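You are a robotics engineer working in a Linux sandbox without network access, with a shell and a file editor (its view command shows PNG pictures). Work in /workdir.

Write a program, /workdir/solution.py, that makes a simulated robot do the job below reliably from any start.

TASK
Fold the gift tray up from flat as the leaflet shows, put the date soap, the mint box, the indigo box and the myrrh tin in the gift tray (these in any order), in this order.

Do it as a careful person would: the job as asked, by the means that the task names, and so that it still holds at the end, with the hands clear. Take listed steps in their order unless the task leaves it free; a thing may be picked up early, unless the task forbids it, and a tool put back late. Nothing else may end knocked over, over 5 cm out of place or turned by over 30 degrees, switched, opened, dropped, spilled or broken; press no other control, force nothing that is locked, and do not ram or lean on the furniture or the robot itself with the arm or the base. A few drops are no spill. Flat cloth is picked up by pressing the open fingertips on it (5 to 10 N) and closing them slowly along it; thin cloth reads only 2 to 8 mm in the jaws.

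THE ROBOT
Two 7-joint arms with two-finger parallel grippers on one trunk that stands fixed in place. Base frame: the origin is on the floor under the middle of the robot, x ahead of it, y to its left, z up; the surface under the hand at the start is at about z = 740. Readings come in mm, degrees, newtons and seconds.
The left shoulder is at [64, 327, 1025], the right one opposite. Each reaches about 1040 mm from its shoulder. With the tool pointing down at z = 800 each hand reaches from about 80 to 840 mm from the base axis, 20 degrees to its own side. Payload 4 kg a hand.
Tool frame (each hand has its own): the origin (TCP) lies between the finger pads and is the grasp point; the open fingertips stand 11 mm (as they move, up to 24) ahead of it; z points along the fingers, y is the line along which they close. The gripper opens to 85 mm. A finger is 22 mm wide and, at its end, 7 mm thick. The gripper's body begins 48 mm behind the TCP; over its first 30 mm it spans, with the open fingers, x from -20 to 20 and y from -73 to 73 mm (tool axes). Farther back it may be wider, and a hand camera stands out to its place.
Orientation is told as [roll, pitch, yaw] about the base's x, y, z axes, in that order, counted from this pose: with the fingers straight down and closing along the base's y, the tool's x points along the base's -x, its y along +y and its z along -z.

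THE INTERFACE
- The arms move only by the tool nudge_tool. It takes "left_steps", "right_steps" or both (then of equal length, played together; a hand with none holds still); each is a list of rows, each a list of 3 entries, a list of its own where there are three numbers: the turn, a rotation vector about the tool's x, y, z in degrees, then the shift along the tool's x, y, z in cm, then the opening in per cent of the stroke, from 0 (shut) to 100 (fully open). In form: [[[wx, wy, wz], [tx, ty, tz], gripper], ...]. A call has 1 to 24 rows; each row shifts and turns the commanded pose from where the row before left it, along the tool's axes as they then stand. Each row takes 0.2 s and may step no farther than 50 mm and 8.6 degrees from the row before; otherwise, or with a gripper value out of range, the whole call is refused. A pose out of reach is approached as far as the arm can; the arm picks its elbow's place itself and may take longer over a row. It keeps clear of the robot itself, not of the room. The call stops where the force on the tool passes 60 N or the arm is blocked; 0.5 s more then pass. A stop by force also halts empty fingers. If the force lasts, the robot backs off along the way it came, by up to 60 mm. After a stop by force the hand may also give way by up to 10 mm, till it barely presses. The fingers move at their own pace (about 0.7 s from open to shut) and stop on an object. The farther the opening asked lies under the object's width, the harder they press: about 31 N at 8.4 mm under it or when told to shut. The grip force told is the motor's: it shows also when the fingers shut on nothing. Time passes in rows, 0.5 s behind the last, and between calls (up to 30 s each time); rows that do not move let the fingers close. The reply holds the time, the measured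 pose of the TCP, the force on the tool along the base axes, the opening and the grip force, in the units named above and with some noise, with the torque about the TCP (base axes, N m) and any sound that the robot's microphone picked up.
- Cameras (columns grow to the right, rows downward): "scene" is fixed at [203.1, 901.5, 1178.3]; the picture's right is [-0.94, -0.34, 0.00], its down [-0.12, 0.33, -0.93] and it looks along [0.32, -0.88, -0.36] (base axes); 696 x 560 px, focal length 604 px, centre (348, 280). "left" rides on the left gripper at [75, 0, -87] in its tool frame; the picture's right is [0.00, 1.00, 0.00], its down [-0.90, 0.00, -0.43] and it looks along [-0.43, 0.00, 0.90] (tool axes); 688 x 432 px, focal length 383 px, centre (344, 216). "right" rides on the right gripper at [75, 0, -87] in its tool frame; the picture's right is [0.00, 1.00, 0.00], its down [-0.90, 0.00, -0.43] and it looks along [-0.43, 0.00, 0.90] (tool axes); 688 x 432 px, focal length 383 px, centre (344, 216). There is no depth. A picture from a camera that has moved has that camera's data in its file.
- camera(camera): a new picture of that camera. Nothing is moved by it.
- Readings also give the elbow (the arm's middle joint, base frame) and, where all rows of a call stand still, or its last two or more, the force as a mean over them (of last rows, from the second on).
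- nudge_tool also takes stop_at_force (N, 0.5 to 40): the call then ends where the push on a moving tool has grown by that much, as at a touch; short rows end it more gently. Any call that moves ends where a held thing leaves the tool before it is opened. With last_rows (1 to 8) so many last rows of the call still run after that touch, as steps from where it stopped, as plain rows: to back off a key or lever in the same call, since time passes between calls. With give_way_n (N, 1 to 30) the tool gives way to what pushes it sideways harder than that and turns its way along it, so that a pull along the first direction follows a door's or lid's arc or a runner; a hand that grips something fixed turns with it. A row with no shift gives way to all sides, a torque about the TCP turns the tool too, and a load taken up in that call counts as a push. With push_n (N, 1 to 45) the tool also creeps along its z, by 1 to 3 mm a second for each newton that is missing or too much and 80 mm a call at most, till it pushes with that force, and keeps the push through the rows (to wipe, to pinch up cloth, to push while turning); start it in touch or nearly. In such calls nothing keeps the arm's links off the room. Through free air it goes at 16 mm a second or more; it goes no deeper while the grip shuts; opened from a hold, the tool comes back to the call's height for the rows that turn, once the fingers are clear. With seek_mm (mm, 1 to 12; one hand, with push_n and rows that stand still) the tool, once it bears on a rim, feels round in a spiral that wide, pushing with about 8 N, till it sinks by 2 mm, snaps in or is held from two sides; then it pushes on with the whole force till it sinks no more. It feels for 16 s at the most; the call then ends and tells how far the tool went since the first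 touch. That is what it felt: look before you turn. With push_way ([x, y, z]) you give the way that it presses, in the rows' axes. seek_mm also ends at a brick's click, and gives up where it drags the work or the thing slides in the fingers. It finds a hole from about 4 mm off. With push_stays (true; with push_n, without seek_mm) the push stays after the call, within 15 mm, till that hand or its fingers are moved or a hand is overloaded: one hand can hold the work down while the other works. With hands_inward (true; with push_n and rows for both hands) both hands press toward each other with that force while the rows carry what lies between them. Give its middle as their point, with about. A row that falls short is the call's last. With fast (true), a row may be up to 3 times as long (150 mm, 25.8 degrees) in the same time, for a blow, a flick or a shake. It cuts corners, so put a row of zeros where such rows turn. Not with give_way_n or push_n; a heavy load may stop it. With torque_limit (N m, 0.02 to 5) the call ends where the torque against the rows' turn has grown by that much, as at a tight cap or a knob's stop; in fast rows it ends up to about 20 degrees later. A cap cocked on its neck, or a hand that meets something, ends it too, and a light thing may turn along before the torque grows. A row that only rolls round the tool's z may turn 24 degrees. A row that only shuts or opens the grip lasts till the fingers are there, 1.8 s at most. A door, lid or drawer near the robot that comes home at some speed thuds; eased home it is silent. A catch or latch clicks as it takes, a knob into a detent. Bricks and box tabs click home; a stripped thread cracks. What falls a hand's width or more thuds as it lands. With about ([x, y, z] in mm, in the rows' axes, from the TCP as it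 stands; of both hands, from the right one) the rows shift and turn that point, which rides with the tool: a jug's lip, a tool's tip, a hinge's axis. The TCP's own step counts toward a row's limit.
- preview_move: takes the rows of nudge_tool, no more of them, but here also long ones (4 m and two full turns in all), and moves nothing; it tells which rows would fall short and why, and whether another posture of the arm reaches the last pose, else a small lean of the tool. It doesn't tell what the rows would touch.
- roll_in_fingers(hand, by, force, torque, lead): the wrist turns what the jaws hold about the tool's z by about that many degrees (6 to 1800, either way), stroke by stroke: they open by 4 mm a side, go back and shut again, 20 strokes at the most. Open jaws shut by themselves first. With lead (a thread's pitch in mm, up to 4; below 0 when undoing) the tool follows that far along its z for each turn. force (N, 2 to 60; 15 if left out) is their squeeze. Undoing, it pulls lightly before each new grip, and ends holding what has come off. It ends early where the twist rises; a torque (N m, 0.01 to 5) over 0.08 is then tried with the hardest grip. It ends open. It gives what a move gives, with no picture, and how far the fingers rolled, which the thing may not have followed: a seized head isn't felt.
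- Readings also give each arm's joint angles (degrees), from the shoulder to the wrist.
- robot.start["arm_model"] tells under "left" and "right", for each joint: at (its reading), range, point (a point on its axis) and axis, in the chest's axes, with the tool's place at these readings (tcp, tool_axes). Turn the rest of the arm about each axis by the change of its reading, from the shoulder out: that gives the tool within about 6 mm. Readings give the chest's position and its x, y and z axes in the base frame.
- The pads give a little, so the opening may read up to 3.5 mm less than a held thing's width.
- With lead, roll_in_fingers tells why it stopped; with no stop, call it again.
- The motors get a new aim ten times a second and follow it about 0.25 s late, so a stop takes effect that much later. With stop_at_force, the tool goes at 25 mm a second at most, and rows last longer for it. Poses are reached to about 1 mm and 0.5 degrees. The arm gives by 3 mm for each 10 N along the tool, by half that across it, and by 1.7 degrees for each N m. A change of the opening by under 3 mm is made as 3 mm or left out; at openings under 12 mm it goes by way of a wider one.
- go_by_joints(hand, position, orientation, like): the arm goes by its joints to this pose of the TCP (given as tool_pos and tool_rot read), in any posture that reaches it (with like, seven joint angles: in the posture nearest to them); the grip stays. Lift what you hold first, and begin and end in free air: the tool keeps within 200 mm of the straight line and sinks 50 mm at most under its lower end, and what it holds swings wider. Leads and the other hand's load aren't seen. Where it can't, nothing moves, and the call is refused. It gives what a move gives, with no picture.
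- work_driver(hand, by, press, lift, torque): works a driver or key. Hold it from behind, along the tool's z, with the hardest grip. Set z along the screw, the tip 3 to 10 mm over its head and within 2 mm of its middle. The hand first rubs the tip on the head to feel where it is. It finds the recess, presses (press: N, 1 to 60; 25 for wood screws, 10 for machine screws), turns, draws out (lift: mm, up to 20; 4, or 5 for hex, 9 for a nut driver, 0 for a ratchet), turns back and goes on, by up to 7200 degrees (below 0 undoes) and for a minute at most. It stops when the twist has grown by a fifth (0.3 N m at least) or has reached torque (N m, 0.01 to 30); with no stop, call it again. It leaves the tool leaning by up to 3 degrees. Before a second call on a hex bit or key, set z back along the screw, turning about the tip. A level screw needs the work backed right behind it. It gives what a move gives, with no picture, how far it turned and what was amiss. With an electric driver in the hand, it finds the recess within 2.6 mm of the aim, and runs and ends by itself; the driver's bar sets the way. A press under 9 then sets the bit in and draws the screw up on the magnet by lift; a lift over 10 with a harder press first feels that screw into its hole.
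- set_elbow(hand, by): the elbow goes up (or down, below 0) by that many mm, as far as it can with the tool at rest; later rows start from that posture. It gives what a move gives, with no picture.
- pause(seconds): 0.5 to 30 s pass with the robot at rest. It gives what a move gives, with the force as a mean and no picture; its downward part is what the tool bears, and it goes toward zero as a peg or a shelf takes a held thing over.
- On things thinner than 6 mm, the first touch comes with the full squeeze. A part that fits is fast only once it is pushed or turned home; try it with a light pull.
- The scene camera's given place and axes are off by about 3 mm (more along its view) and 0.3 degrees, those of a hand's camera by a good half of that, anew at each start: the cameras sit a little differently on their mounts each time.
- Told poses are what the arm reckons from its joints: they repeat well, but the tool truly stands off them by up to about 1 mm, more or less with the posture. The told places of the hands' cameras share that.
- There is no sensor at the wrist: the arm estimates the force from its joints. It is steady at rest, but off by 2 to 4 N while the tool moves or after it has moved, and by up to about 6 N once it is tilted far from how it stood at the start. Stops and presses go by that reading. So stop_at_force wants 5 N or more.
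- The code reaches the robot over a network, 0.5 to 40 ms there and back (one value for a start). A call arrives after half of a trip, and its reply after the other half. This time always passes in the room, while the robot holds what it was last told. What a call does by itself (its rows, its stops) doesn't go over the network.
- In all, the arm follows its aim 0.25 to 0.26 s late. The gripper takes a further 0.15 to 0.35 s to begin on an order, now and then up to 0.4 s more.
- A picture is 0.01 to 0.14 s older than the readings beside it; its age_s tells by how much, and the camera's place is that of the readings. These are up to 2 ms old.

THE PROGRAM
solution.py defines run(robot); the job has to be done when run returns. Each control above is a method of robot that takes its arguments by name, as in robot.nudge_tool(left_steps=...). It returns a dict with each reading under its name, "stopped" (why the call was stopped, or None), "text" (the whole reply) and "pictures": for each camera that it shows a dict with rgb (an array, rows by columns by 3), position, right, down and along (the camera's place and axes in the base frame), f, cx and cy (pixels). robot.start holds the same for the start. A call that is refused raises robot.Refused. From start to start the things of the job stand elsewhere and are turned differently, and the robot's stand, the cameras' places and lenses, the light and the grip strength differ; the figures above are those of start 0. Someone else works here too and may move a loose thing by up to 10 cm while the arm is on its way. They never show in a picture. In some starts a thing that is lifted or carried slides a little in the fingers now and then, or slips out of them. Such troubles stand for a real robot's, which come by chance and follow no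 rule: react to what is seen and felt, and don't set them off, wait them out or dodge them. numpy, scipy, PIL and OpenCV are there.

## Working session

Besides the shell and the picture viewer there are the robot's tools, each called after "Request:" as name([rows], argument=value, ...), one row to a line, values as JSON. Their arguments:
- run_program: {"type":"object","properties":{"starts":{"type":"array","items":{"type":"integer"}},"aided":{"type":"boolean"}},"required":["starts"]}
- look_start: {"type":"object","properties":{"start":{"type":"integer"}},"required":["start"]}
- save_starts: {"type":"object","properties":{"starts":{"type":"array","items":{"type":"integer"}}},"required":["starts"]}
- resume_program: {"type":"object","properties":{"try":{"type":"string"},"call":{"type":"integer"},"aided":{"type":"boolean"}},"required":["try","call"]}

Start 0 reads:
time_s: 0.0
left_tool_pos: [448.3, 307.1, 1073.9]
left_tool_rot: [0.0, 0.0, 0.1]
left_contact_force: [0.0, 0.0, 0.0]
left_ft_torque: [0.0, 0.0, 0.0]
left_opening: 85.2
left_grip_force: 0.0
left_joint angles: [129.0, -43.1, 77.7, 90.7, 42.4, 97.9, 131.4]
left_elbow: [246.0, 543.0, 1336.0]
right_tool_pos: [525.4, -137.9, 1027.1]
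right_tool_rot: [0.1, -0.1, 0.1]
right_contact_force: [0.0, 0.0, 0.0]
right_ft_torque: [0.0, 0.0, 0.0]
right_opening: 85.2
right_grip_force: 0.0
right_joint angles: [1.2, 32.2, -37.4, 72.7, 19.1, 81.1, 142.9]
right_elbow: [281.0, -332.0, 1383.2]
chest position: [-0.0, -0.0, 1024.8]
chest axes: [[1.0, 0.0003, 0.0], [-0.0003, 1.0, 0.0], [0.0, 0.0, 1.0]]
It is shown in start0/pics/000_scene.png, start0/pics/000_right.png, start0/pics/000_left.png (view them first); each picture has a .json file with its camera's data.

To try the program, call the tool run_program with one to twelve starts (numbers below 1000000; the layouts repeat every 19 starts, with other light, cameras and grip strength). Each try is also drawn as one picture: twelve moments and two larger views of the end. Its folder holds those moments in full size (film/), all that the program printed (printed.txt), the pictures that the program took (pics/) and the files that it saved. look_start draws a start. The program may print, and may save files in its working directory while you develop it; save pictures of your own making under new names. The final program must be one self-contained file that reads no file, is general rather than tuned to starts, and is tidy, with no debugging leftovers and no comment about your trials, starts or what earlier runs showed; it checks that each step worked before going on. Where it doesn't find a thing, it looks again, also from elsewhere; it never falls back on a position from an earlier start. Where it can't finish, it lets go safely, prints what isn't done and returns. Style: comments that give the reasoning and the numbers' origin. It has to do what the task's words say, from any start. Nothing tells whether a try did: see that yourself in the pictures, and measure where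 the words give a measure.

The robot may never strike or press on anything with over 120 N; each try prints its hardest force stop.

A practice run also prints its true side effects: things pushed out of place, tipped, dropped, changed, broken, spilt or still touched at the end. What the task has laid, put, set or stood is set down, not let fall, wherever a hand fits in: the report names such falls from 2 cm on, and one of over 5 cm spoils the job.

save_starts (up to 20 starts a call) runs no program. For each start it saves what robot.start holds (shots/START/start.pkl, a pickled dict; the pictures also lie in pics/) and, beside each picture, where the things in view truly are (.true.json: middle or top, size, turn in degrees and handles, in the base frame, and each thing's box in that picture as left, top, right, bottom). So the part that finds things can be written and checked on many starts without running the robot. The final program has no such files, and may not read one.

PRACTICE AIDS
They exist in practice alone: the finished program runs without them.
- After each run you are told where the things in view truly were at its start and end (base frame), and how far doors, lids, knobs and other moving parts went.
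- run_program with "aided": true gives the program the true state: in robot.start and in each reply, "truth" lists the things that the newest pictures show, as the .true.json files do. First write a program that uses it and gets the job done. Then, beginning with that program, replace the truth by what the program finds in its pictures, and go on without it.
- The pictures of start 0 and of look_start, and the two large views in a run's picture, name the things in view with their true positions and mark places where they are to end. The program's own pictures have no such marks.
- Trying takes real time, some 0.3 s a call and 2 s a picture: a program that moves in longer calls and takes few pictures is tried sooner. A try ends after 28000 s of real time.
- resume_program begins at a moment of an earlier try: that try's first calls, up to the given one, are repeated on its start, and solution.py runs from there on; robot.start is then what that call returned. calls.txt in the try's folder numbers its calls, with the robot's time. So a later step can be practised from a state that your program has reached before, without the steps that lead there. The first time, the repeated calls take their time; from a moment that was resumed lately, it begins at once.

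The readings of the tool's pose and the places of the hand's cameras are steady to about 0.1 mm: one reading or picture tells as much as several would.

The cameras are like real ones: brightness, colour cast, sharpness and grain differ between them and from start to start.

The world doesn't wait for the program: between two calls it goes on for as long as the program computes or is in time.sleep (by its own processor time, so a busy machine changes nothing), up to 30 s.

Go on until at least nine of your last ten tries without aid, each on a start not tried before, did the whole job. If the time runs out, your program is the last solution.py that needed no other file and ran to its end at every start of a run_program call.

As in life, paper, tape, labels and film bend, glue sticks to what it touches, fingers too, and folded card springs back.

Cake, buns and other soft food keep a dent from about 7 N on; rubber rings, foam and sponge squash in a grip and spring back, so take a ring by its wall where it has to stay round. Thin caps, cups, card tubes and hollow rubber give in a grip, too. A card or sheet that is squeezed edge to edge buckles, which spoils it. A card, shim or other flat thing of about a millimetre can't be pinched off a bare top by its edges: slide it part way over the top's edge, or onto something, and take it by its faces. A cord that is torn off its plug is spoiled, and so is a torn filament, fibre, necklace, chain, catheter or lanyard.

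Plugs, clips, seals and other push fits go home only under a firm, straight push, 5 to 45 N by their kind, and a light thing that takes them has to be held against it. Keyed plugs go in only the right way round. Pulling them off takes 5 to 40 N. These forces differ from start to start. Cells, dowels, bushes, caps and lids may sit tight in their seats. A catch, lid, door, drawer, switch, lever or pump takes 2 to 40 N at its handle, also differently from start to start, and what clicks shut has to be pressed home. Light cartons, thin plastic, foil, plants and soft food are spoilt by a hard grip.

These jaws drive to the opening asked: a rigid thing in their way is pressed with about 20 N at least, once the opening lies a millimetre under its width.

```bash
cd /workdir; ls -laR . | head -50; cat start0/pics/*.json; nproc; free -g; python3 -V
```

```text
.:
total 16
drwxr-xr-x  4 agent agent 4096 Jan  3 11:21 .
drwxr-xr-x 22 root  root  4096 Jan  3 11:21 ..
drwxr-xr-x  2 agent agent 4096 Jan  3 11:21 pics
drwxr-xr-x  3 agent agent 4096 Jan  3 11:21 start0

./pics:
total 8
drwxr-xr-x 2 agent agent 4096 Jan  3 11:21 .
drwxr-xr-x 4 agent agent 4096 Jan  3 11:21 ..

./start0:
total 12
drwxr-xr-x 3 agent agent 4096 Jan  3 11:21 .
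drwxr-xr-x 4 agent agent 4096 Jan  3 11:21 ..
drwxr-xr-x 2 agent agent 4096 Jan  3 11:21 pics

./start0/pics:
total 1316
drwxr-xr-x 2 agent agent   4096 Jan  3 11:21 .
drwxr-xr-x 3 agent agent   4096 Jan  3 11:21 ..
-rw-r--r-- 1 agent agent    193 Jan  1  1970 000_left.json
-rw-r--r-- 1 agent agent 450329 Jan  1  1970 000_left.png
-rw-r--r-- 1 agent agent    193 Jan  1  1970 000_right.json
-rw-r--r-- 1 agent agent 392969 Jan  1  1970 000_right.png
-rw-r--r-- 1 agent agent    196 Jan  1  1970 000_scene.json
-rw-r--r-- 1 agent agent 480743 Jan  1  1970 000_scene.png
{"position": [375.3, 307.2, 1161.3], "right": [-0.0018, 1.0, 0.0001], "down": [0.9025, 0.0015, 0.4306], "along": [0.4306, 0.0009, -0.9025], "f": 383.4, "cx": 344.0, "cy": 216.0, "age_s": 0.069}{"position": [450.3, -137.7, 1114.1], "right": [-0.0018, 1.0, 0.0016], "down": [0.9021, 0.001, 0.4314], "along": [0.4314, 0.0022, -0.9021], "f": 383.4, "cx": 344.0, "cy": 216.0, "age_s": 0.084}{"position": [203.1, 901.5, 1178.3], "right": [-0.9396, -0.3422, 0.0], "down": [-0.1219, 0.3347, -0.9344], "along": [0.3198, -0.878, -0.3563], "f": 604.4, "cx": 348.0, "cy": 280.0, "age_s": 0.088}2
               total        used        free      shared  buff/cache   available
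Mem:               3           0           3           0           0           3
Swap:              0           0           0
Python 3.13.15
```

View /workdir/start0/pics/000_scene.png

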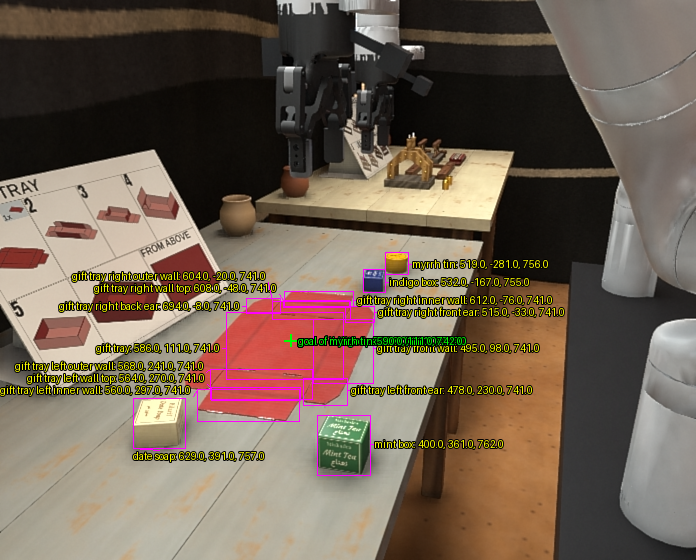

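View /workdir/start0/pics/000_right.png

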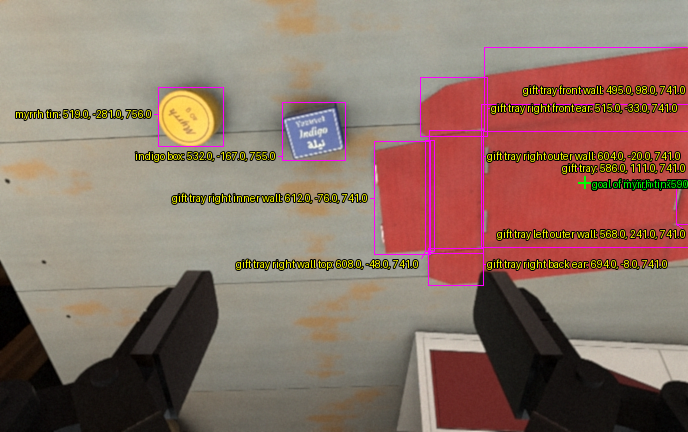

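View /workdir/start0/pics/000_left.png

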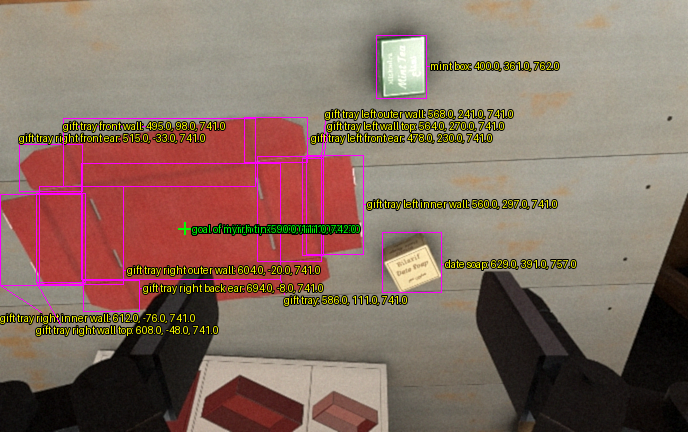

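Request:
save_starts(starts=[0,1,2,3,4,5,6,7,8,9,10,11,12,13,14,15,16,17,18])

```text
shots/0: start.pkl, pics/000_scene.true.json, pics/000_right.true.json, pics/000_left.true.json
shots/1: start.pkl, pics/000_scene.true.json, pics/000_right.true.json, pics/000_left.true.json
shots/2: start.pkl, pics/000_scene.true.json, pics/000_right.true.json, pics/000_left.true.json
shots/3: start.pkl, pics/000_scene.true.json, pics/000_right.true.json, pics/000_left.true.json
shots/4: start.pkl, pics/000_scene.true.json, pics/000_right.true.json, pics/000_left.true.json
shots/5: start.pkl, pics/000_scene.true.json, pics/000_right.true.json, pics/000_left.true.json
shots/6: start.pkl, pics/000_scene.true.json, pics/000_right.true.json, pics/000_left.true.json
shots/7: start.pkl, pics/000_scene.true.json, pics/000_right.true.json, pics/000_left.true.json
shots/8: start.pkl, pics/000_scene.true.json, pics/000_right.true.json, pics/000_left.true.json
shots/9: start.pkl, pics/000_scene.true.json, pics/000_right.true.json, pics/000_left.true.json
shots/10: start.pkl, pics/000_scene.true.json, pics/000_right.true.json, pics/000_left.true.json
shots/11: start.pkl, pics/000_scene.true.json, pics/000_right.true.json, pics/000_left.true.json
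shots/12: start.pkl, pics/000_scene.true.json, pics/000_right.true.json, pics/000_left.true.json
shots/13: start.pkl, pics/000_scene.true.json, pics/000_right.true.json, pics/000_left.true.json
shots/14: start.pkl, pics/000_scene.true.json, pics/000_right.true.json, pics/000_left.true.json
shots/15: start.pkl, pics/000_scene.true.json, pics/000_right.true.json, pics/000_left.true.json
shots/16: start.pkl, pics/000_scene.true.json, pics/000_right.true.json, pics/000_left.true.json
shots/17: start.pkl, pics/000_scene.true.json, pics/000_right.true.json, pics/000_left.true.json
shots/18: start.pkl, pics/000_scene.true.json, pics/000_right.true.json, pics/000_left.true.json
```

```bash
cd /workdir; ls shots/0 shots/0/pics; cat shots/0/pics/000_scene.true.json; echo; python3 -c "
import pickle
d=pickle.load(open('shots/0/start.pkl','rb'))
for k,v in d.items():
    if k=='pictures':
        for c,p in v.items(): print(c,{a:(b if a!='rgb' else b.shape) for a,b in p.items()})
    else: print(k,repr(v))
"
```

```text
shots/0:
pics
start.pkl

shots/0/pics:
000_left.json
000_left.png
000_left.true.json
000_right.json
000_right.png
000_right.true.json
000_scene.json
000_scene.png
000_scene.true.json
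{"time_s": 0.0, "things": [{"name": "gift tray", "centre": [586.0, 111.0, 741.0], "size": [211.0, 132.0, 2.0], "yaw": -82.0, "tilt": 0, "foot_top_z": [740.0, 742.0], "box": [226, 312, 343, 379]}, {"name": "date soap", "centre": [629.0, 391.0, 757.0], "size": [55.0, 50.0, 34.0], "yaw": 117.0, "tilt": 0, "foot_top_z": [740.0, 774.0], "box": [133, 398, 185, 448]}, {"name": "gift tray inside", "top": [590.0, 111.0, 742.0], "size": [172.0, 106.0], "yaw": -82.0}, {"name": "mint box", "centre": [400.0, 361.0, 762.0], "size": [52.0, 42.0, 44.0], "yaw": -174.0, "tilt": 0, "foot_top_z": [740.0, 784.0], "box": [317, 415, 370, 475]}, {"name": "indigo box", "centre": [532.0, -167.0, 755.0], "size": [50.0, 40.0, 30.0], "yaw": 102.0, "tilt": 0, "foot_top_z": [740.0, 770.0], "box": [363, 269, 385, 292]}, {"name": "myrrh tin", "centre": [519.0, -281.0, 756.0], "size": [50.0, 50.0, 32.0], "yaw": -143.0, "tilt": 0, "foot_top_z": [740.0, 772.0], "box": [385, 252, 408, 274]}, {"name": "gift tray right front ear", "centre": [515.0, -33.0, 741.0], "handles": [[522.0, -57.0, 741.0]], "moves": "turns", "axis": [-0.99, -0.14, 0.0], "pivot": [509.0, -4.0, 741.0], "now": 0.0, "shut_open": [90.0, 0.0], "box": [345, 306, 374, 322]}, {"name": "gift tray right inner wall", "centre": [612.0, -76.0, 741.0], "handles": [[615.0, -93.0, 741.0]], "moves": "turns", "axis": [-0.99, -0.14, 0.0], "pivot": [609.0, -50.0, 741.0], "now": 0.0, "shut_open": [90.0, 0.0], "box": [284, 291, 353, 306]}, {"name": "gift tray right wall top", "centre": [608.0, -48.0, 741.0], "moves": "turns", "axis": [-0.99, -0.14, 0.0], "pivot": [608.0, -46.0, 741.0], "now": 0.0, "shut_open": [90.0, 0.0], "box": [283, 300, 349, 307]}, {"name": "gift tray right outer wall", "centre": [604.0, -20.0, 741.0], "moves": "turns", "axis": [-0.99,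 -0.14, 0.0], "pivot": [601.0, 6.0, 741.0], "now": 0.0, "shut_open": [90.0, 0.0], "box": [272, 301, 350, 319]}, {"name": "gift tray left front ear", "centre": [478.0, 230.0, 741.0], "handles": [[479.0, 255.0, 741.0]], "moves": "turns", "axis": [0.99, 0.14, 0.0], "pivot": [480.0, 200.0, 741.0], "now": 0.0, "shut_open": [90.0, 0.0], "box": [303, 378, 347, 405]}, {"name": "gift tray left inner wall", "centre": [560.0, 297.0, 741.0], "handles": [[558.0, 315.0, 741.0]], "moves": "turns", "axis": [0.99, 0.14, 0.0], "pivot": [564.0, 272.0, 741.0], "now": 0.0, "shut_open": [90.0, 0.0], "box": [197, 389, 299, 421]}, {"name": "gift tray left wall top", "centre": [564.0, 270.0, 741.0], "moves": "turns", "axis": [0.99, 0.14, 0.0], "pivot": [565.0, 267.0, 741.0], "now": 0.0, "shut_open": [90.0, 0.0], "box": [211, 387, 300, 400]}, {"name": "gift tray right back ear", "centre": [694.0, -8.0, 741.0], "handles": [[694.0, -33.0, 741.0]], "moves": "turns", "axis": [-0.99, -0.14, 0.0], "pivot": [692.0, 21.0, 741.0], "now": 0.0, "shut_open": [90.0, 0.0], "box": [246, 298, 280, 313]}, {"name": "gift tray left outer wall", "centre": [568.0, 241.0, 741.0], "moves": "turns", "axis": [0.99, 0.14, 0.0], "pivot": [572.0, 216.0, 741.0], "now": 0.0, "shut_open": [90.0, 0.0], "box": [210, 369, 312, 399]}, {"name": "gift tray front wall", "centre": [495.0, 98.0, 741.0], "moves": "turns", "axis": [-0.14, 0.99, 0.0], "pivot": [521.0, 102.0, 741.0], "now": 0.0, "shut_open": [90.0, 0.0], "box": [313, 319, 373, 383]}]}
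stopped None
text 'time_s: 0.0\nleft_tool_pos: [448.3, 307.1, 1073.9]\nleft_tool_rot: [0.0, 0.0, 0.1]\nleft_contact_force: [0.0, 0.0, 0.0]\nleft_ft_torque: [0.0, 0.0, 0.0]\nleft_opening: 85.2\nleft_grip_force: 0.0\nleft_joint angles: [129.0, -43.1, 77.7, 90.7, 42.4, 97.9, 131.4]\nleft_elbow: [246.0, 543.0, 1336.0]\nright_tool_pos: [525.4, -137.9, 1027.1]\nright_tool_rot: [0.1, -0.1, 0.1]\nright_contact_force: [0.0, 0.0, 0.0]\nright_ft_torque: [0.0, 0.0, 0.0]\nright_opening: 85.2\nright_grip_force: 0.0\nright_joint angles: [1.2, 32.2, -37.4, 72.7, 19.1, 81.1, 142.9]\nright_elbow: [281.0, -332.0, 1383.2]\nchest position: [-0.0, -0.0, 1024.8]\nchest axes: [[1.0, 0.0003, 0.0], [-0.0003, 1.0, 0.0], [0.0, 0.0, 1.0]]'
time_s 0.0
left_tool_pos [448.3, 307.1, 1073.9]
left_tool_rot [0.0, 0.0, 0.1]
left_contact_force [0.0, 0.0, 0.0]
left_ft_torque [0.0, 0.0, 0.0]
left_opening 85.2
left_grip_force 0.0
left_joint angles [129.0, -43.1, 77.7, 90.7, 42.4, 97.9, 131.4]
left_elbow [246.0, 543.0, 1336.0]
right_tool_pos [525.4, -137.9, 1027.1]
right_tool_rot [0.1, -0.1, 0.1]
right_contact_force [0.0, 0.0, 0.0]
right_ft_torque [0.0, 0.0, 0.0]
right_opening 85.2
right_grip_force 0.0
right_joint angles [1.2, 32.2, -37.4, 72.7, 19.1, 81.1, 142.9]
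right_elbow [281.0, -332.0, 1383.2]
chest position [-0.0, -0.0, 1024.8]
chest axes [[1.0, 0.0003, 0.0], [-0.0003, 1.0, 0.0], [0.0, 0.0, 1.0]]
scene {'position': array([ 203.1,  901.5, 1178.3]), 'right': array([-0.9396, -0.3422,  0.    ]), 'down': array([-0.1219,  0.3347, -0.9344]), 'along': array([ 0.3198, -0.878 , -0.3563]), 'f': 604.4, 'cx': 348.0, 'cy': 280.0, 'age_s': 0.088, 'rgb': (560, 696, 3)}
right {'position': array([ 450.3, -137.7, 1114.1]), 'right': array([-0.0018,  1.    ,  0.0016]), 'down': array([0.9021, 0.001 , 0.4314]), 'along': array([ 0.4314,  0.0022, -0.9021]), 'f': 383.4, 'cx': 344.0, 'cy': 216.0, 'age_s': 0.084, 'rgb': (432, 688, 3)}
left {'position': array([ 375.3,  307.2, 1161.3]), 'right': array([-1.8e-03,  1.0e+00,  1.0e-04]), 'down': array([0.9025, 0.0015, 0.4306]), 'along': array([ 4.306e-01,  9.000e-04, -9.025e-01]), 'f': 383.4, 'cx': 344.0, 'cy': 216.0, 'age_s': 0.069, 'rgb': (432, 688, 3)}
arm_model {'left': {'at': [129.04, -43.11, 77.71, 90.68, 42.4, 97.88, 131.41], 'range': [[-175.0, 175.0], [-126.0, 126.0], [-175.0, 175.0], [2.0, 145.0], [-175.0, 175.0], [-117.0, 117.0], [-175.0, 175.0]], 'point': [[60.0, 330.0, -128.4], [64.2, 326.6, 0.0], [159.7, 434.3, 153.6], [246.3, 543.2, 311.4], [379.1, 385.8, 344.2], [448.4, 307.1, 358.7], [448.3, 307.1, 191.3]], 'axis': [[0.0, 0.0, -1.0], [0.7767, -0.6299, 0.0], [0.4304, 0.5308, 0.7301], [0.6146, 0.42, -0.6677], [0.6559, -0.7424, 0.1368], [0.7494, 0.6622, 0.0005], [0.0001, 0.0006, -1.0]], 'slides': [False, False, False, False, False, False, False], 'tcp': [448.4, 307.1, 49.2], 'tool_axes': [[-1.0, -0.001, -0.0001], [-0.001, 1.0, 0.0006], [0.0001, 0.0006, -1.0]]}, 'right': {'at': [1.23, 32.25, -37.45, 72.73, 19.12, 81.06, 142.86], 'range': [[-175.0, 175.0], [-126.0, 126.0], [-175.0, 175.0], [2.0,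 145.0], [-175.0, 175.0], [-117.0, 117.0], [-175.0, 175.0]], 'point': [[60.0, -330.0, -128.4], [60.1, -335.4, 0.0], [172.5, -339.3, 177.9], [281.3, -331.9, 357.9], [441.9, -202.3, 328.0], [525.2, -138.9, 311.7], [525.3, -138.5, 144.3]], 'axis': [[0.0, 0.0, 1.0], [-0.0215, 0.9998, 0.0], [-0.5334, -0.0115, -0.8458], [-0.5312, 0.7827, 0.3244], [-0.7869, -0.5977, 0.1535], [-0.6048, 0.7964, 0.0008], [-0.001, -0.0018, 1.0]], 'slides': [False, False, False, False, False, False, False], 'tcp': [525.4, -138.2, 2.2], 'tool_axes': [[-1.0, -0.0013, -0.001], [-0.0013, 1.0, 0.0018], [0.001, 0.0018, -1.0]]}}
```

```bash
cd /workdir; cat > tr.py <<'E'
import json,glob,pickle,numpy as np
def truth(s):
    T={}
    for c in ('scene','left','right'):
        for t in json.load(open(f'shots/{s}/pics/000_{c}.true.json'))['things']:
            T.setdefault(t['name'],t)
    return T
def start(s): return pickle.load(open(f'shots/{s}/start.pkl','rb'))
if __name__=='__main__':
  for s in range(19):
    T=truth(s);d=start(s)
    print('---',s,d['left_tool_pos'],d['right_tool_pos'],d['pictures']['scene']['position'], d['chest position'])
    g=T['gift tray']
    for n,t in T.items():
        if 'size' in t: print('  ',n,t.get('centre',t.get('top')),t['size'],t['yaw'])
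    c=np.array(g['centre'])
    print('   ',{n[10:]:round(float(abs(np.cross(np.array(t['pivot'])-c,t['axis'])[2])),1) for n,t in T.items() if 'pivot' in t})
E
python3 tr.py
python3 -c "
from PIL import Image
for c in ('scene','left','right'):
    ims=[Image.open(f'shots/{s}/pics/000_{c}.png') for s in range(19)]
    w,h=ims[0].size; w2,h2=int(w*.58),int(h*.58)
    M=Image.new('RGB',(w2*5,h2*4))
    for i,im in enumerate(ims): M.paste(im.resize((w2,h2)),((i%5)*w2,(i//5)*h2))
    M.save(f'/tmp/m_{c}.png')
"
```

```text
--- 0 [448.3, 307.1, 1073.9] [525.4, -137.9, 1027.1] [ 203.1  901.5 1178.3] [-0.0, -0.0, 1024.8]
   gift tray [586.0, 111.0, 741.0] [211.0, 132.0, 2.0] -82.0
   date soap [629.0, 391.0, 757.0] [55.0, 50.0, 34.0] 117.0
   gift tray inside [590.0, 111.0, 742.0] [172.0, 106.0] -82.0
   mint box [400.0, 361.0, 762.0] [52.0, 42.0, 44.0] -174.0
   indigo box [532.0, -167.0, 755.0] [50.0, 40.0, 30.0] 102.0
   myrrh tin [519.0, -281.0, 756.0] [50.0, 50.0, 32.0] -143.0
    {'right front ear': 103.1, 'right inner wall': 162.6, 'right wall top': 158.5, 'right outer wall': 106.0, 'left front ear': 103.0, 'left inner wall': 162.5, 'left wall top': 157.4, 'right back ear': 103.9, 'left outer wall': 105.9, 'front wall': 65.6}
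--- 1 [493.3, 227.5, 1007.1] [522.4, -148.6, 1031.1] [  86.3 -799.7 1121.8] [0.1, 0.1, 1025.0]
   gift tray [373.0, 31.0, 741.0] [211.0, 132.0, 2.0] -78.0
   date soap [495.0, 301.0, 757.0] [55.0, 50.0, 34.0] 108.0
   gift tray inside [377.0, 32.0, 742.0] [172.0, 106.0] -78.0
   mint box [299.0, 323.0, 762.0] [52.0, 42.0, 44.0] 166.0
   indigo box [648.0, -259.0, 755.0] [50.0, 40.0, 30.0] 151.0
   myrrh tin [354.0, -259.0, 756.0] [50.0, 50.0, 32.0] 127.0
    {'left back ear': 104.1, 'right back ear': 103.1, 'right inner wall': 163.2, 'left wall top': 157.8, 'left inner wall': 163.2, 'left outer wall': 106.5, 'right wall top': 158.1, 'right outer wall': 105.8, 'back wall': 66.6, 'right front ear': 104.3}
--- 2 [505.3, 199.9, 993.1] [469.1, -273.8, 1031.3] [ 236.5  857.1 1141.4] [0.1, 0.0, 1025.0]
   gift tray [436.0, -44.0, 741.0] [211.0, 132.0, 2.0] -78.0
   date soap [612.0, 182.0, 757.0] [55.0, 50.0, 34.0] -16.0
   gift tray inside [439.0, -43.0, 742.0] [172.0, 106.0] -78.0
   mint box [420.0, 326.0, 762.0] [52.0, 42.0, 44.0] -138.0
   indigo box [607.0, -305.0, 755.0] [50.0, 40.0, 30.0] -81.0
   myrrh tin [362.0, -323.0, 756.0] [50.0, 50.0, 32.0] 36.0
    {'left back ear': 104.3, 'left inner wall': 163.2, 'left wall top': 159.0, 'left outer wall': 106.8, 'right inner wall': 162.0, 'right wall top': 157.8, 'right outer wall': 105.6, 'right front ear': 103.1, 'right back ear': 102.9, 'back wall': 65.9}
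--- 3 [447.7, 104.6, 1039.1] [483.1, -338.9, 1013.2] [ 276.4  795.3 1233.5] [-0.2, -0.1, 1024.8]
   gift tray [436.0, -101.0, 741.0] [211.0, 132.0, 2.0] 19.0
   date soap [313.0, 128.0, 757.0] [55.0, 50.0, 34.0] -146.0
   gift tray inside [435.0, -97.0, 742.0] [172.0, 106.0] 19.0
   mint box [386.0, 263.0, 762.0] [52.0, 42.0, 44.0] -117.0
   indigo box [533.0, -268.0, 755.0] [50.0, 40.0, 30.0] -57.0
   myrrh tin [542.0, -422.0, 756.0] [50.0, 50.0, 32.0] -140.0
    {'front wall': 65.5, 'right back ear': 103.2, 'back wall': 66.2, 'left front ear': 102.9, 'right front ear': 103.8, 'right outer wall': 105.5, 'right wall top': 157.6, 'right inner wall': 162.6, 'left outer wall': 104.6, 'left back ear': 102.8}
--- 4 [439.3, 137.6, 1073.6] [522.4, -268.5, 1007.1] [ 133.7  748.2 1059.7] [0.1, -0.1, 1025.0]
   gift tray [563.0, -37.0, 741.0] [211.0, 132.0, 2.0] 99.0
   date soap [416.0, 307.0, 757.0] [55.0, 50.0, 34.0] -32.0
   gift tray inside [559.0, -37.0, 742.0] [172.0, 106.0] 99.0
   mint box [627.0, 281.0, 762.0] [52.0, 42.0, 44.0] -55.0
   indigo box [722.0, -357.0, 755.0] [50.0, 40.0, 30.0] -104.0
   myrrh tin [749.0, -255.0, 756.0] [50.0, 50.0, 32.0] 64.0
    {'left inner wall': 162.6, 'left back ear': 102.8, 'left wall top': 157.4, 'left outer wall': 105.7, 'left front ear': 103.4, 'right back ear': 104.2, 'right inner wall': 163.4, 'back wall': 65.9, 'right wall top': 158.4, 'right outer wall': 106.5}
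--- 5 [432.7, 156.6, 1059.7] [483.5, -248.2, 1037.6] [  209.9 -1339.7  1100. ] [0.1, -0.1, 1024.7]
   gift tray [439.0, -63.0, 741.0] [211.0, 132.0, 2.0] 80.0
   date soap [385.0, 323.0, 757.0] [55.0, 50.0, 34.0] -172.0
   gift tray inside [435.0, -62.0, 742.0] [172.0, 106.0] 80.0
   mint box [479.0, 262.0, 762.0] [52.0, 42.0, 44.0] 107.0
   indigo box [631.0, -201.0, 755.0] [50.0, 40.0, 30.0] -6.0
   myrrh tin [529.0, -480.0, 756.0] [50.0, 50.0, 32.0] 58.0
    {'left front ear': 102.7, 'left inner wall': 162.2, 'left wall top': 157.1, 'left outer wall': 105.3, 'right inner wall': 162.0, 'right wall top': 156.9, 'right back ear': 102.5, 'right outer wall': 105.3, 'left back ear': 103.1, 'front wall': 65.9}
--- 6 [459.1, 27.6, 976.3] [462.5, -342.5, 1037.0] [  105.1 -1309.8  1235.4] [-0.2, 0.1, 1024.9]
   gift tray [562.0, -154.0, 741.0] [211.0, 132.0, 2.0] 80.0
   date soap [679.0, 201.0, 757.0] [55.0, 50.0, 34.0] 60.0
   gift tray inside [558.0, -154.0, 742.0] [172.0, 106.0] 80.0
   mint box [645.0, 119.0, 762.0] [52.0, 42.0, 44.0] 132.0
   indigo box [383.0, -508.0, 755.0] [50.0, 40.0, 30.0] 126.0
   myrrh tin [643.0, -554.0, 756.0] [50.0, 50.0, 32.0] 68.0
    {'right back ear': 102.7, 'right wall top': 157.1, 'right inner wall': 161.2, 'right outer wall': 105.3, 'back wall': 65.9, 'left inner wall': 162.2, 'left back ear': 103.1, 'left wall top': 158.1, 'left outer wall': 106.3, 'right front ear': 102.1}
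--- 7 [506.6, 197.3, 1000.6] [426.7, -169.5, 1076.4] [ 118.5 -735.3 1231.4] [0.1, 0.2, 1024.8]
   gift tray [585.0, -18.0, 741.0] [211.0, 132.0, 2.0] -118.0
   date soap [482.0, 251.0, 757.0] [55.0, 50.0, 34.0] 158.0
   gift tray inside [588.0, -20.0, 742.0] [172.0, 106.0] -118.0
   mint box [658.0, 224.0, 762.0] [52.0, 42.0, 44.0] 104.0
   indigo box [684.0, -411.0, 755.0] [50.0, 40.0, 30.0] 62.0
   myrrh tin [784.0, -265.0, 756.0] [50.0, 50.0, 32.0] -113.0
    {'left front ear': 103.4, 'front wall': 65.9, 'left wall top': 158.3, 'left outer wall': 105.8, 'left inner wall': 162.8, 'right inner wall': 163.3, 'right front ear': 104.2, 'right wall top': 158.3, 'right outer wall': 106.3, 'left back ear': 104.2}
--- 8 [506.3, 197.7, 1016.1] [469.6, -273.9, 1047.5] [ 165.8 -785.2 1138.1] [0.2, 0.0, 1024.9]
   gift tray [519.0, -63.0, 741.0] [211.0, 132.0, 2.0] -116.0
   date soap [401.0, 200.0, 757.0] [55.0, 50.0, 34.0] -48.0
   gift tray inside [523.0, -65.0, 742.0] [172.0, 106.0] -116.0
   mint box [515.0, 238.0, 762.0] [52.0, 42.0, 44.0] -16.0
   indigo box [598.0, -353.0, 755.0] [50.0, 40.0, 30.0] -132.0
   myrrh tin [747.0, -254.0, 756.0] [50.0, 50.0, 32.0] -82.0
    {'left front ear': 103.4, 'left inner wall': 163.1, 'right inner wall': 163.1, 'left wall top': 157.7, 'right wall top': 158.6, 'left outer wall': 106.2, 'right back ear': 104.3, 'right outer wall': 106.2, 'right front ear': 103.1, 'front wall': 65.9}
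--- 9 [414.4, 352.1, 1080.9] [457.9, -40.7, 977.5] [  94.2  927.3 1232.1] [0.1, 0.3, 1024.7]
   gift tray [572.0, 94.0, 741.0] [211.0, 132.0, 2.0] -85.0
   date soap [578.0, 492.0, 757.0] [55.0, 50.0, 34.0] 111.0
   gift tray inside [576.0, 94.0, 742.0] [172.0, 106.0] -85.0
   mint box [380.0, 494.0, 762.0] [52.0, 42.0, 44.0] 22.0
   indigo box [730.0, -66.0, 755.0] [50.0, 40.0, 30.0] -158.0
   myrrh tin [557.0, -197.0, 756.0] [50.0, 50.0, 32.0] -151.0
    {'right front ear': 104.6, 'right outer wall': 105.9, 'front wall': 65.5, 'right wall top': 158.3, 'right inner wall': 163.3, 'right back ear': 104.2, 'back wall': 66.5, 'left front ear': 103.1, 'left outer wall': 105.8, 'left inner wall': 163.3}
--- 10 [427.2, 170.1, 1061.5] [477.6, -259.8, 1042.3] [1.0000e+00 1.0583e+03 1.3842e+03] [-0.0, -0.0, 1024.8]
   gift tray [428.0, -67.0, 741.0] [211.0, 132.0, 2.0] -85.0
   date soap [495.0, 238.0, 757.0] [55.0, 50.0, 34.0] 50.0
   gift tray inside [432.0, -67.0, 742.0] [172.0, 106.0] -85.0
   mint box [334.0, 251.0, 762.0] [52.0, 42.0, 44.0] -35.0
   indigo box [630.0, -288.0, 755.0] [50.0, 40.0, 30.0] 143.0
   myrrh tin [413.0, -368.0, 756.0] [50.0, 50.0, 32.0] -63.0
    {'right inner wall': 163.2, 'right wall top': 158.2, 'right outer wall': 106.8, 'right back ear': 104.1, 'left inner wall': 163.3, 'left wall top': 158.3, 'right front ear': 103.4, 'left outer wall': 105.8, 'left back ear': 103.5, 'left front ear': 104.1}
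--- 11 [434.0, 151.4, 1078.9] [490.9, -232.6, 1046.3] [ 102.9 -905.7 1223.9] [-0.1, 0.1, 1024.7]
   gift tray [407.0, -12.0, 741.0] [211.0, 132.0, 2.0] -54.0
   date soap [484.0, 187.0, 757.0] [55.0, 50.0, 34.0] 24.0
   gift tray inside [410.0, -10.0, 742.0] [172.0, 106.0] -54.0
   mint box [287.0, 224.0, 762.0] [52.0, 42.0, 44.0] -169.0
   indigo box [508.0, -349.0, 755.0] [50.0, 40.0, 30.0] -129.0
   myrrh tin [296.0, -398.0, 756.0] [50.0, 50.0, 32.0] 124.0
   leaflet [686.0, 67.0, 873.0] [420.0, 193.0, 265.0] -82.0
    {'right inner wall': 162.8, 'right wall top': 158.6, 'right front ear': 104.3, 'right outer wall': 106.2, 'left back ear': 104.1, 'right back ear': 103.7, 'back wall': 65.9, 'left outer wall': 106.0, 'left wall top': 158.3}
--- 12 [501.3, 209.9, 1035.6] [489.1, -235.5, 979.3] [ 165.  -804.5 1204.3] [0.1, 0.1, 1024.9]
   gift tray [427.0, -37.0, 741.0] [211.0, 132.0, 2.0] -86.0
   date soap [363.0, 244.0, 757.0] [55.0, 50.0, 34.0] 7.0
   gift tray inside [431.0, -37.0, 742.0] [172.0, 106.0] -86.0
   mint box [527.0, 226.0, 762.0] [52.0, 42.0, 44.0] 10.0
   indigo box [521.0, -366.0, 755.0] [50.0, 40.0, 30.0] 8.0
   myrrh tin [672.0, -286.0, 756.0] [50.0, 50.0, 32.0] -109.0
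    {'right inner wall': 162.8, 'right wall top': 157.8, 'right back ear': 103.0, 'right outer wall': 105.6, 'right front ear': 104.0, 'left inner wall': 162.8, 'left back ear': 104.0, 'back wall': 66.3, 'left wall top': 158.8, 'left outer wall': 106.5}
--- 13 [467.4, 276.9, 1034.8] [502.0, -207.0, 989.4] [ 610.1 -829.4 1107.4] [-0.1, 0.2, 1024.6]
   gift tray [478.0, 60.0, 741.0] [211.0, 132.0, 2.0] -46.0
   date soap [461.0, 331.0, 757.0] [55.0, 50.0, 34.0] -23.0
   gift tray inside [481.0, 63.0, 742.0] [172.0, 106.0] -46.0
   mint box [630.0, 154.0, 762.0] [52.0, 42.0, 44.0] -109.0
   indigo box [640.0, -190.0, 755.0] [50.0, 40.0, 30.0] -86.0
   myrrh tin [610.0, -304.0, 756.0] [50.0, 50.0, 32.0] -128.0
    {'right front ear': 103.5, 'left back ear': 103.5, 'right inner wall': 162.2, 'right wall top': 157.3, 'right outer wall': 105.1, 'left wall top': 157.3, 'left inner wall': 162.2, 'left outer wall': 105.1, 'front wall': 66.3, 'back wall': 66.3}
--- 14 [538.8, 70.7, 1071.8] [510.3, -417.7, 1081.3] [ 103.4  618.4 1204.2] [-0.3, 0.1, 1024.9]
   gift tray [389.0, -177.0, 741.0] [211.0, 132.0, 2.0] 60.0
   date soap [389.0, 197.0, 757.0] [55.0, 50.0, 34.0] 119.0
   gift tray inside [385.0, -175.0, 742.0] [172.0, 106.0] 60.0
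   mint box [482.0, 103.0, 762.0] [52.0, 42.0, 44.0] 14.0
   indigo box [378.0, -464.0, 755.0] [50.0, 40.0, 30.0] 152.0
   myrrh tin [464.0, -384.0, 756.0] [50.0, 50.0, 32.0] -18.0
   leaflet [676.0, -187.0, 873.0] [420.0, 193.0, 265.0] -104.0
    {'right inner wall': 162.2, 'right wall top': 157.8, 'right outer wall': 105.3, 'left front ear': 103.2, 'right front ear': 103.4, 'right back ear': 102.7, 'front wall': 65.8, 'left outer wall': 105.8, 'left wall top': 157.8}
--- 15 [509.8, 186.7, 998.4] [507.3, -196.0, 1006.7] [  61.7 1162.6 1372.3] [0.1, -0.1, 1024.8]
   gift tray [559.0, -31.0, 741.0] [211.0, 132.0, 2.0] -92.0
   date soap [620.0, 257.0, 757.0] [55.0, 50.0, 34.0] -129.0
   gift tray inside [563.0, -31.0, 742.0] [172.0, 106.0] -92.0
   mint box [424.0, 388.0, 762.0] [52.0, 42.0, 44.0] -97.0
   indigo box [515.0, -325.0, 755.0] [50.0, 40.0, 30.0] 132.0
   myrrh tin [651.0, -351.0, 756.0] [50.0, 50.0, 32.0] -28.0
    {'left inner wall': 163.2, 'left wall top': 158.2, 'right wall top': 157.1, 'right inner wall': 162.1, 'right front ear': 102.8, 'right outer wall': 105.1, 'left front ear': 103.3, 'left outer wall': 106.1, 'right back ear': 103.3, 'left back ear': 103.9}
--- 16 [456.3, 55.9, 989.2] [570.7, -373.2, 997.5] [-1.0000e+00 -1.3136e+03  1.1278e+03] [0.1, -0.1, 1024.9]
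   gift tray [404.0, -79.0, 741.0] [211.0, 132.0, 2.0] 100.0
   date soap [609.0, 241.0, 757.0] [55.0, 50.0, 34.0] 96.0
   gift tray inside [400.0, -80.0, 742.0] [172.0, 106.0] 100.0
   mint box [521.0, 173.0, 762.0] [52.0, 42.0, 44.0] -29.0
   indigo box [605.0, -453.0, 755.0] [50.0, 40.0, 30.0] 131.0
   myrrh tin [401.0, -538.0, 756.0] [50.0, 50.0, 32.0] -32.0
    {'right front ear': 102.5, 'right outer wall': 105.3, 'right wall top': 156.9, 'right inner wall': 162.0, 'front wall': 65.7, 'right back ear': 102.9, 'left inner wall': 163.0, 'left front ear': 103.9, 'left wall top': 157.9, 'back wall': 65.9}
--- 17 [511.0, 286.5, 1043.4] [505.7, -199.0, 977.4] [ -19.8  744.8 1192.1] [-0.0, -0.2, 1024.8]
   gift tray [382.0, 42.0, 741.0] [211.0, 132.0, 2.0] -88.0
   date soap [279.0, 362.0, 757.0] [55.0, 50.0, 34.0] -91.0
   gift tray inside [386.0, 42.0, 742.0] [172.0, 106.0] -88.0
   mint box [549.0, 277.0, 762.0] [52.0, 42.0, 44.0] -51.0
   indigo box [458.0, -225.0, 755.0] [50.0, 40.0, 30.0] 114.0
   myrrh tin [621.0, -304.0, 756.0] [50.0, 50.0, 32.0] 82.0
    {'right back ear': 103.8, 'right inner wall': 162.2, 'right wall top': 157.2, 'right outer wall': 105.2, 'left back ear': 103.4, 'right front ear': 102.5, 'left inner wall': 163.2, 'back wall': 66.1, 'left wall top': 158.2, 'left outer wall': 106.2}
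--- 18 [568.4, 308.5, 979.1] [507.0, -194.1, 988.8] [ 609.2 -756.2 1036.8] [-0.0, -0.0, 1024.9]
   gift tray [598.0, 83.0, 741.0] [211.0, 132.0, 2.0] -95.0
   date soap [439.0, 107.0, 757.0] [55.0, 50.0, 34.0] -42.0
   gift tray inside [602.0, 82.0, 742.0] [172.0, 106.0] -95.0
   mint box [626.0, 362.0, 762.0] [52.0, 42.0, 44.0] 174.0
   indigo box [548.0, -230.0, 755.0] [50.0, 40.0, 30.0] -54.0
   myrrh tin [664.0, -205.0, 756.0] [50.0, 50.0, 32.0] -44.0
    {'left inner wall': 163.1, 'left wall top': 158.0, 'left front ear': 103.4, 'left outer wall': 105.7, 'right inner wall': 163.1, 'right wall top': 159.0, 'left back ear': 103.1, 'right front ear': 104.1, 'right outer wall': 106.7, 'front wall': 66.4}
```

View /tmp/m_scene.png

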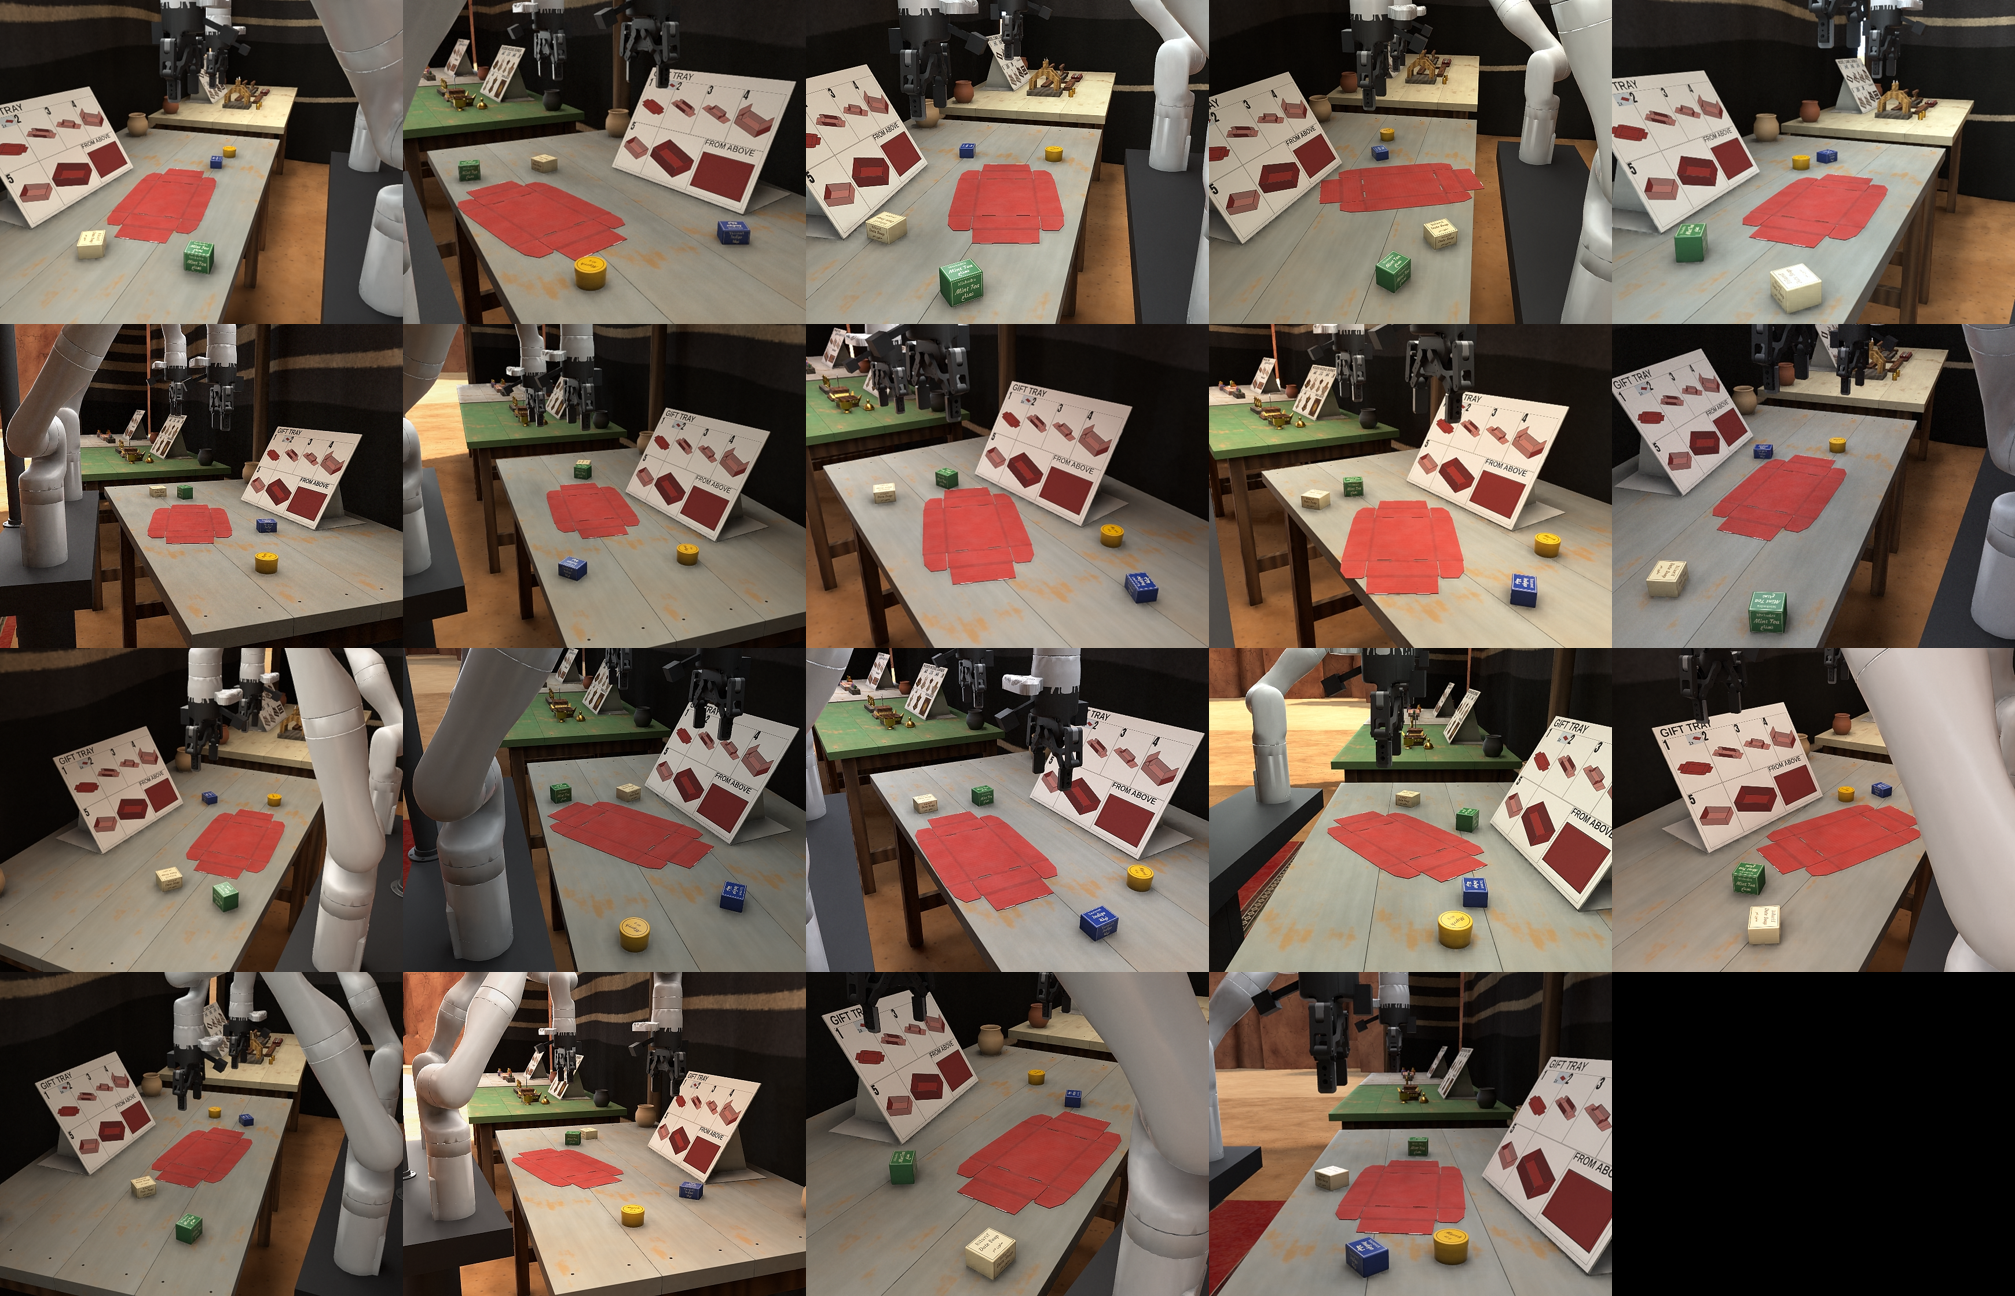

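```bash
cd /workdir; cat > lib0.py <<'E'
import numpy as np, json
from scipy.spatial.transform import Rotation as Rot
from PIL import Image
R0=np.diag([-1.,1.,-1.])
def rot_from_rpy(rpy): return Rot.from_euler('xyz',rpy,degrees=True).as_matrix()@R0
def rpy_from_rot(R): return Rot.from_matrix(R@R0.T).as_euler('xyz',degrees=True)
def unit(v): v=np.asarray(v,float); return v/np.linalg.norm(v)
def rotv(ax,deg): return Rot.from_rotvec(unit(ax)*np.radians(deg)).as_matrix()
def frame(z,y):
    z=unit(z); y=unit(np.asarray(y,float)-z*np.dot(y,z)); return np.column_stack([np.cross(y,z),y,z])
class Bot:
    def __init__(s,robot):
        s.r=robot; s.last=robot.start; s.p={}; s.R={}; s.g={}
        for h in('left','right'):
            s.sync(h); s.g[h]=min(100,s.last[h+'_opening']/0.85)
    def sync(s,h):
        s.p[h]=np.array(s.last[h+'_tool_pos'],float); s.R[h]=rot_from_rpy(s.last[h+'_tool_rot'])
    def rows(s,h,poses):
        p,R=s.p[h],s.R[h]; out=[]
        for q,Q,g in poses:
            out.append([Rot.from_matrix(R.T@Q).as_rotvec(degrees=True).tolist(),(R.T@(q-p)/10).tolist(),float(g)]); p,R=q,Q
        return out
    def line(s,h,q,Q=None,g=None,step=45,turn=8,n=None,frm=None):
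        p,R=(s.p[h],s.R[h]) if frm is None else frm[:2]
        Q=R if Q is None else Q; g=s.g[h] if g is None else g; q=np.array(q,float)
        w=Rot.from_matrix(R.T@Q).as_rotvec()
        n=n or int(max(1,np.ceil(np.linalg.norm(q-p)/step),np.ceil(np.degrees(np.linalg.norm(w))/turn)))
        return [(p+(q-p)*k/n,R@Rot.from_rotvec(w*k/n).as_matrix(),g) for k in range(1,n+1)]
    def play(s,plans,**kw):
        n=max(len(v) for v in plans.values())
        plans={h:v+[v[-1]]*(n-len(v)) for h,v in plans.items()}
        for i in range(0,n,24):
            a={h+'_steps':s.rows(h,v[i:i+24]) for h,v in plans.items()}
            s.last=s.r.nudge_tool(**a,**kw)
            for h,v in plans.items():
                s.p[h],s.R[h],s.g[h]=v[i:i+24][-1]
            if s.last['stopped'] or kw:
                for h in plans: s.sync(h)
            if s.last['stopped']: print('STOP',s.last['stopped']); break
        return s.last
    def go(s,h,q,Q=None,g=None,step=45,turn=8,**kw):
        return s.play({h:s.line(h,q,Q,g,step,turn)},**kw)
    def snap(s,cam,name=None):
        r=s.r.camera(camera=cam); p=r['pictures'][cam]
        if name: Image.fromarray(p['rgb']).save(name+'.png')
        s.truth=r.get('truth')
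        return p
E
cat > exp.py <<'E'
def run(robot):
    b=Bot(robot)
    print(robot.start.keys())
    r=b.go('left',[450,400,1100])
    print(r['text']); print(r.keys())
    # leaflet
    r=b.go('right',[640,80,1010],rotv([0,1,0],-35)@R0)
    print(r['text'])
    b.snap('right')
    r=b.go('right',[590,100,900],R0)
    b.snap('right')
    r=b.go('right',[590,0,810],R0)
    b.snap('right')
    r=b.go('right',[590,-60,800],R0,g=0)
    b.snap('right')
    b.snap('scene')
    print(r['text'])
    r=b.go('right',[590,100,800],R0,g=0)
    r=b.go('right',[590,100,730],R0,g=0,step=5,stop_at_force=6)
    print(r['text'])
    r=b.go('right',[590,100,800],R0,g=0)
    print(r['text'])
    print(b.truth)
E
cat lib0.py exp.py > solution.py
```

```text
(no output)
```

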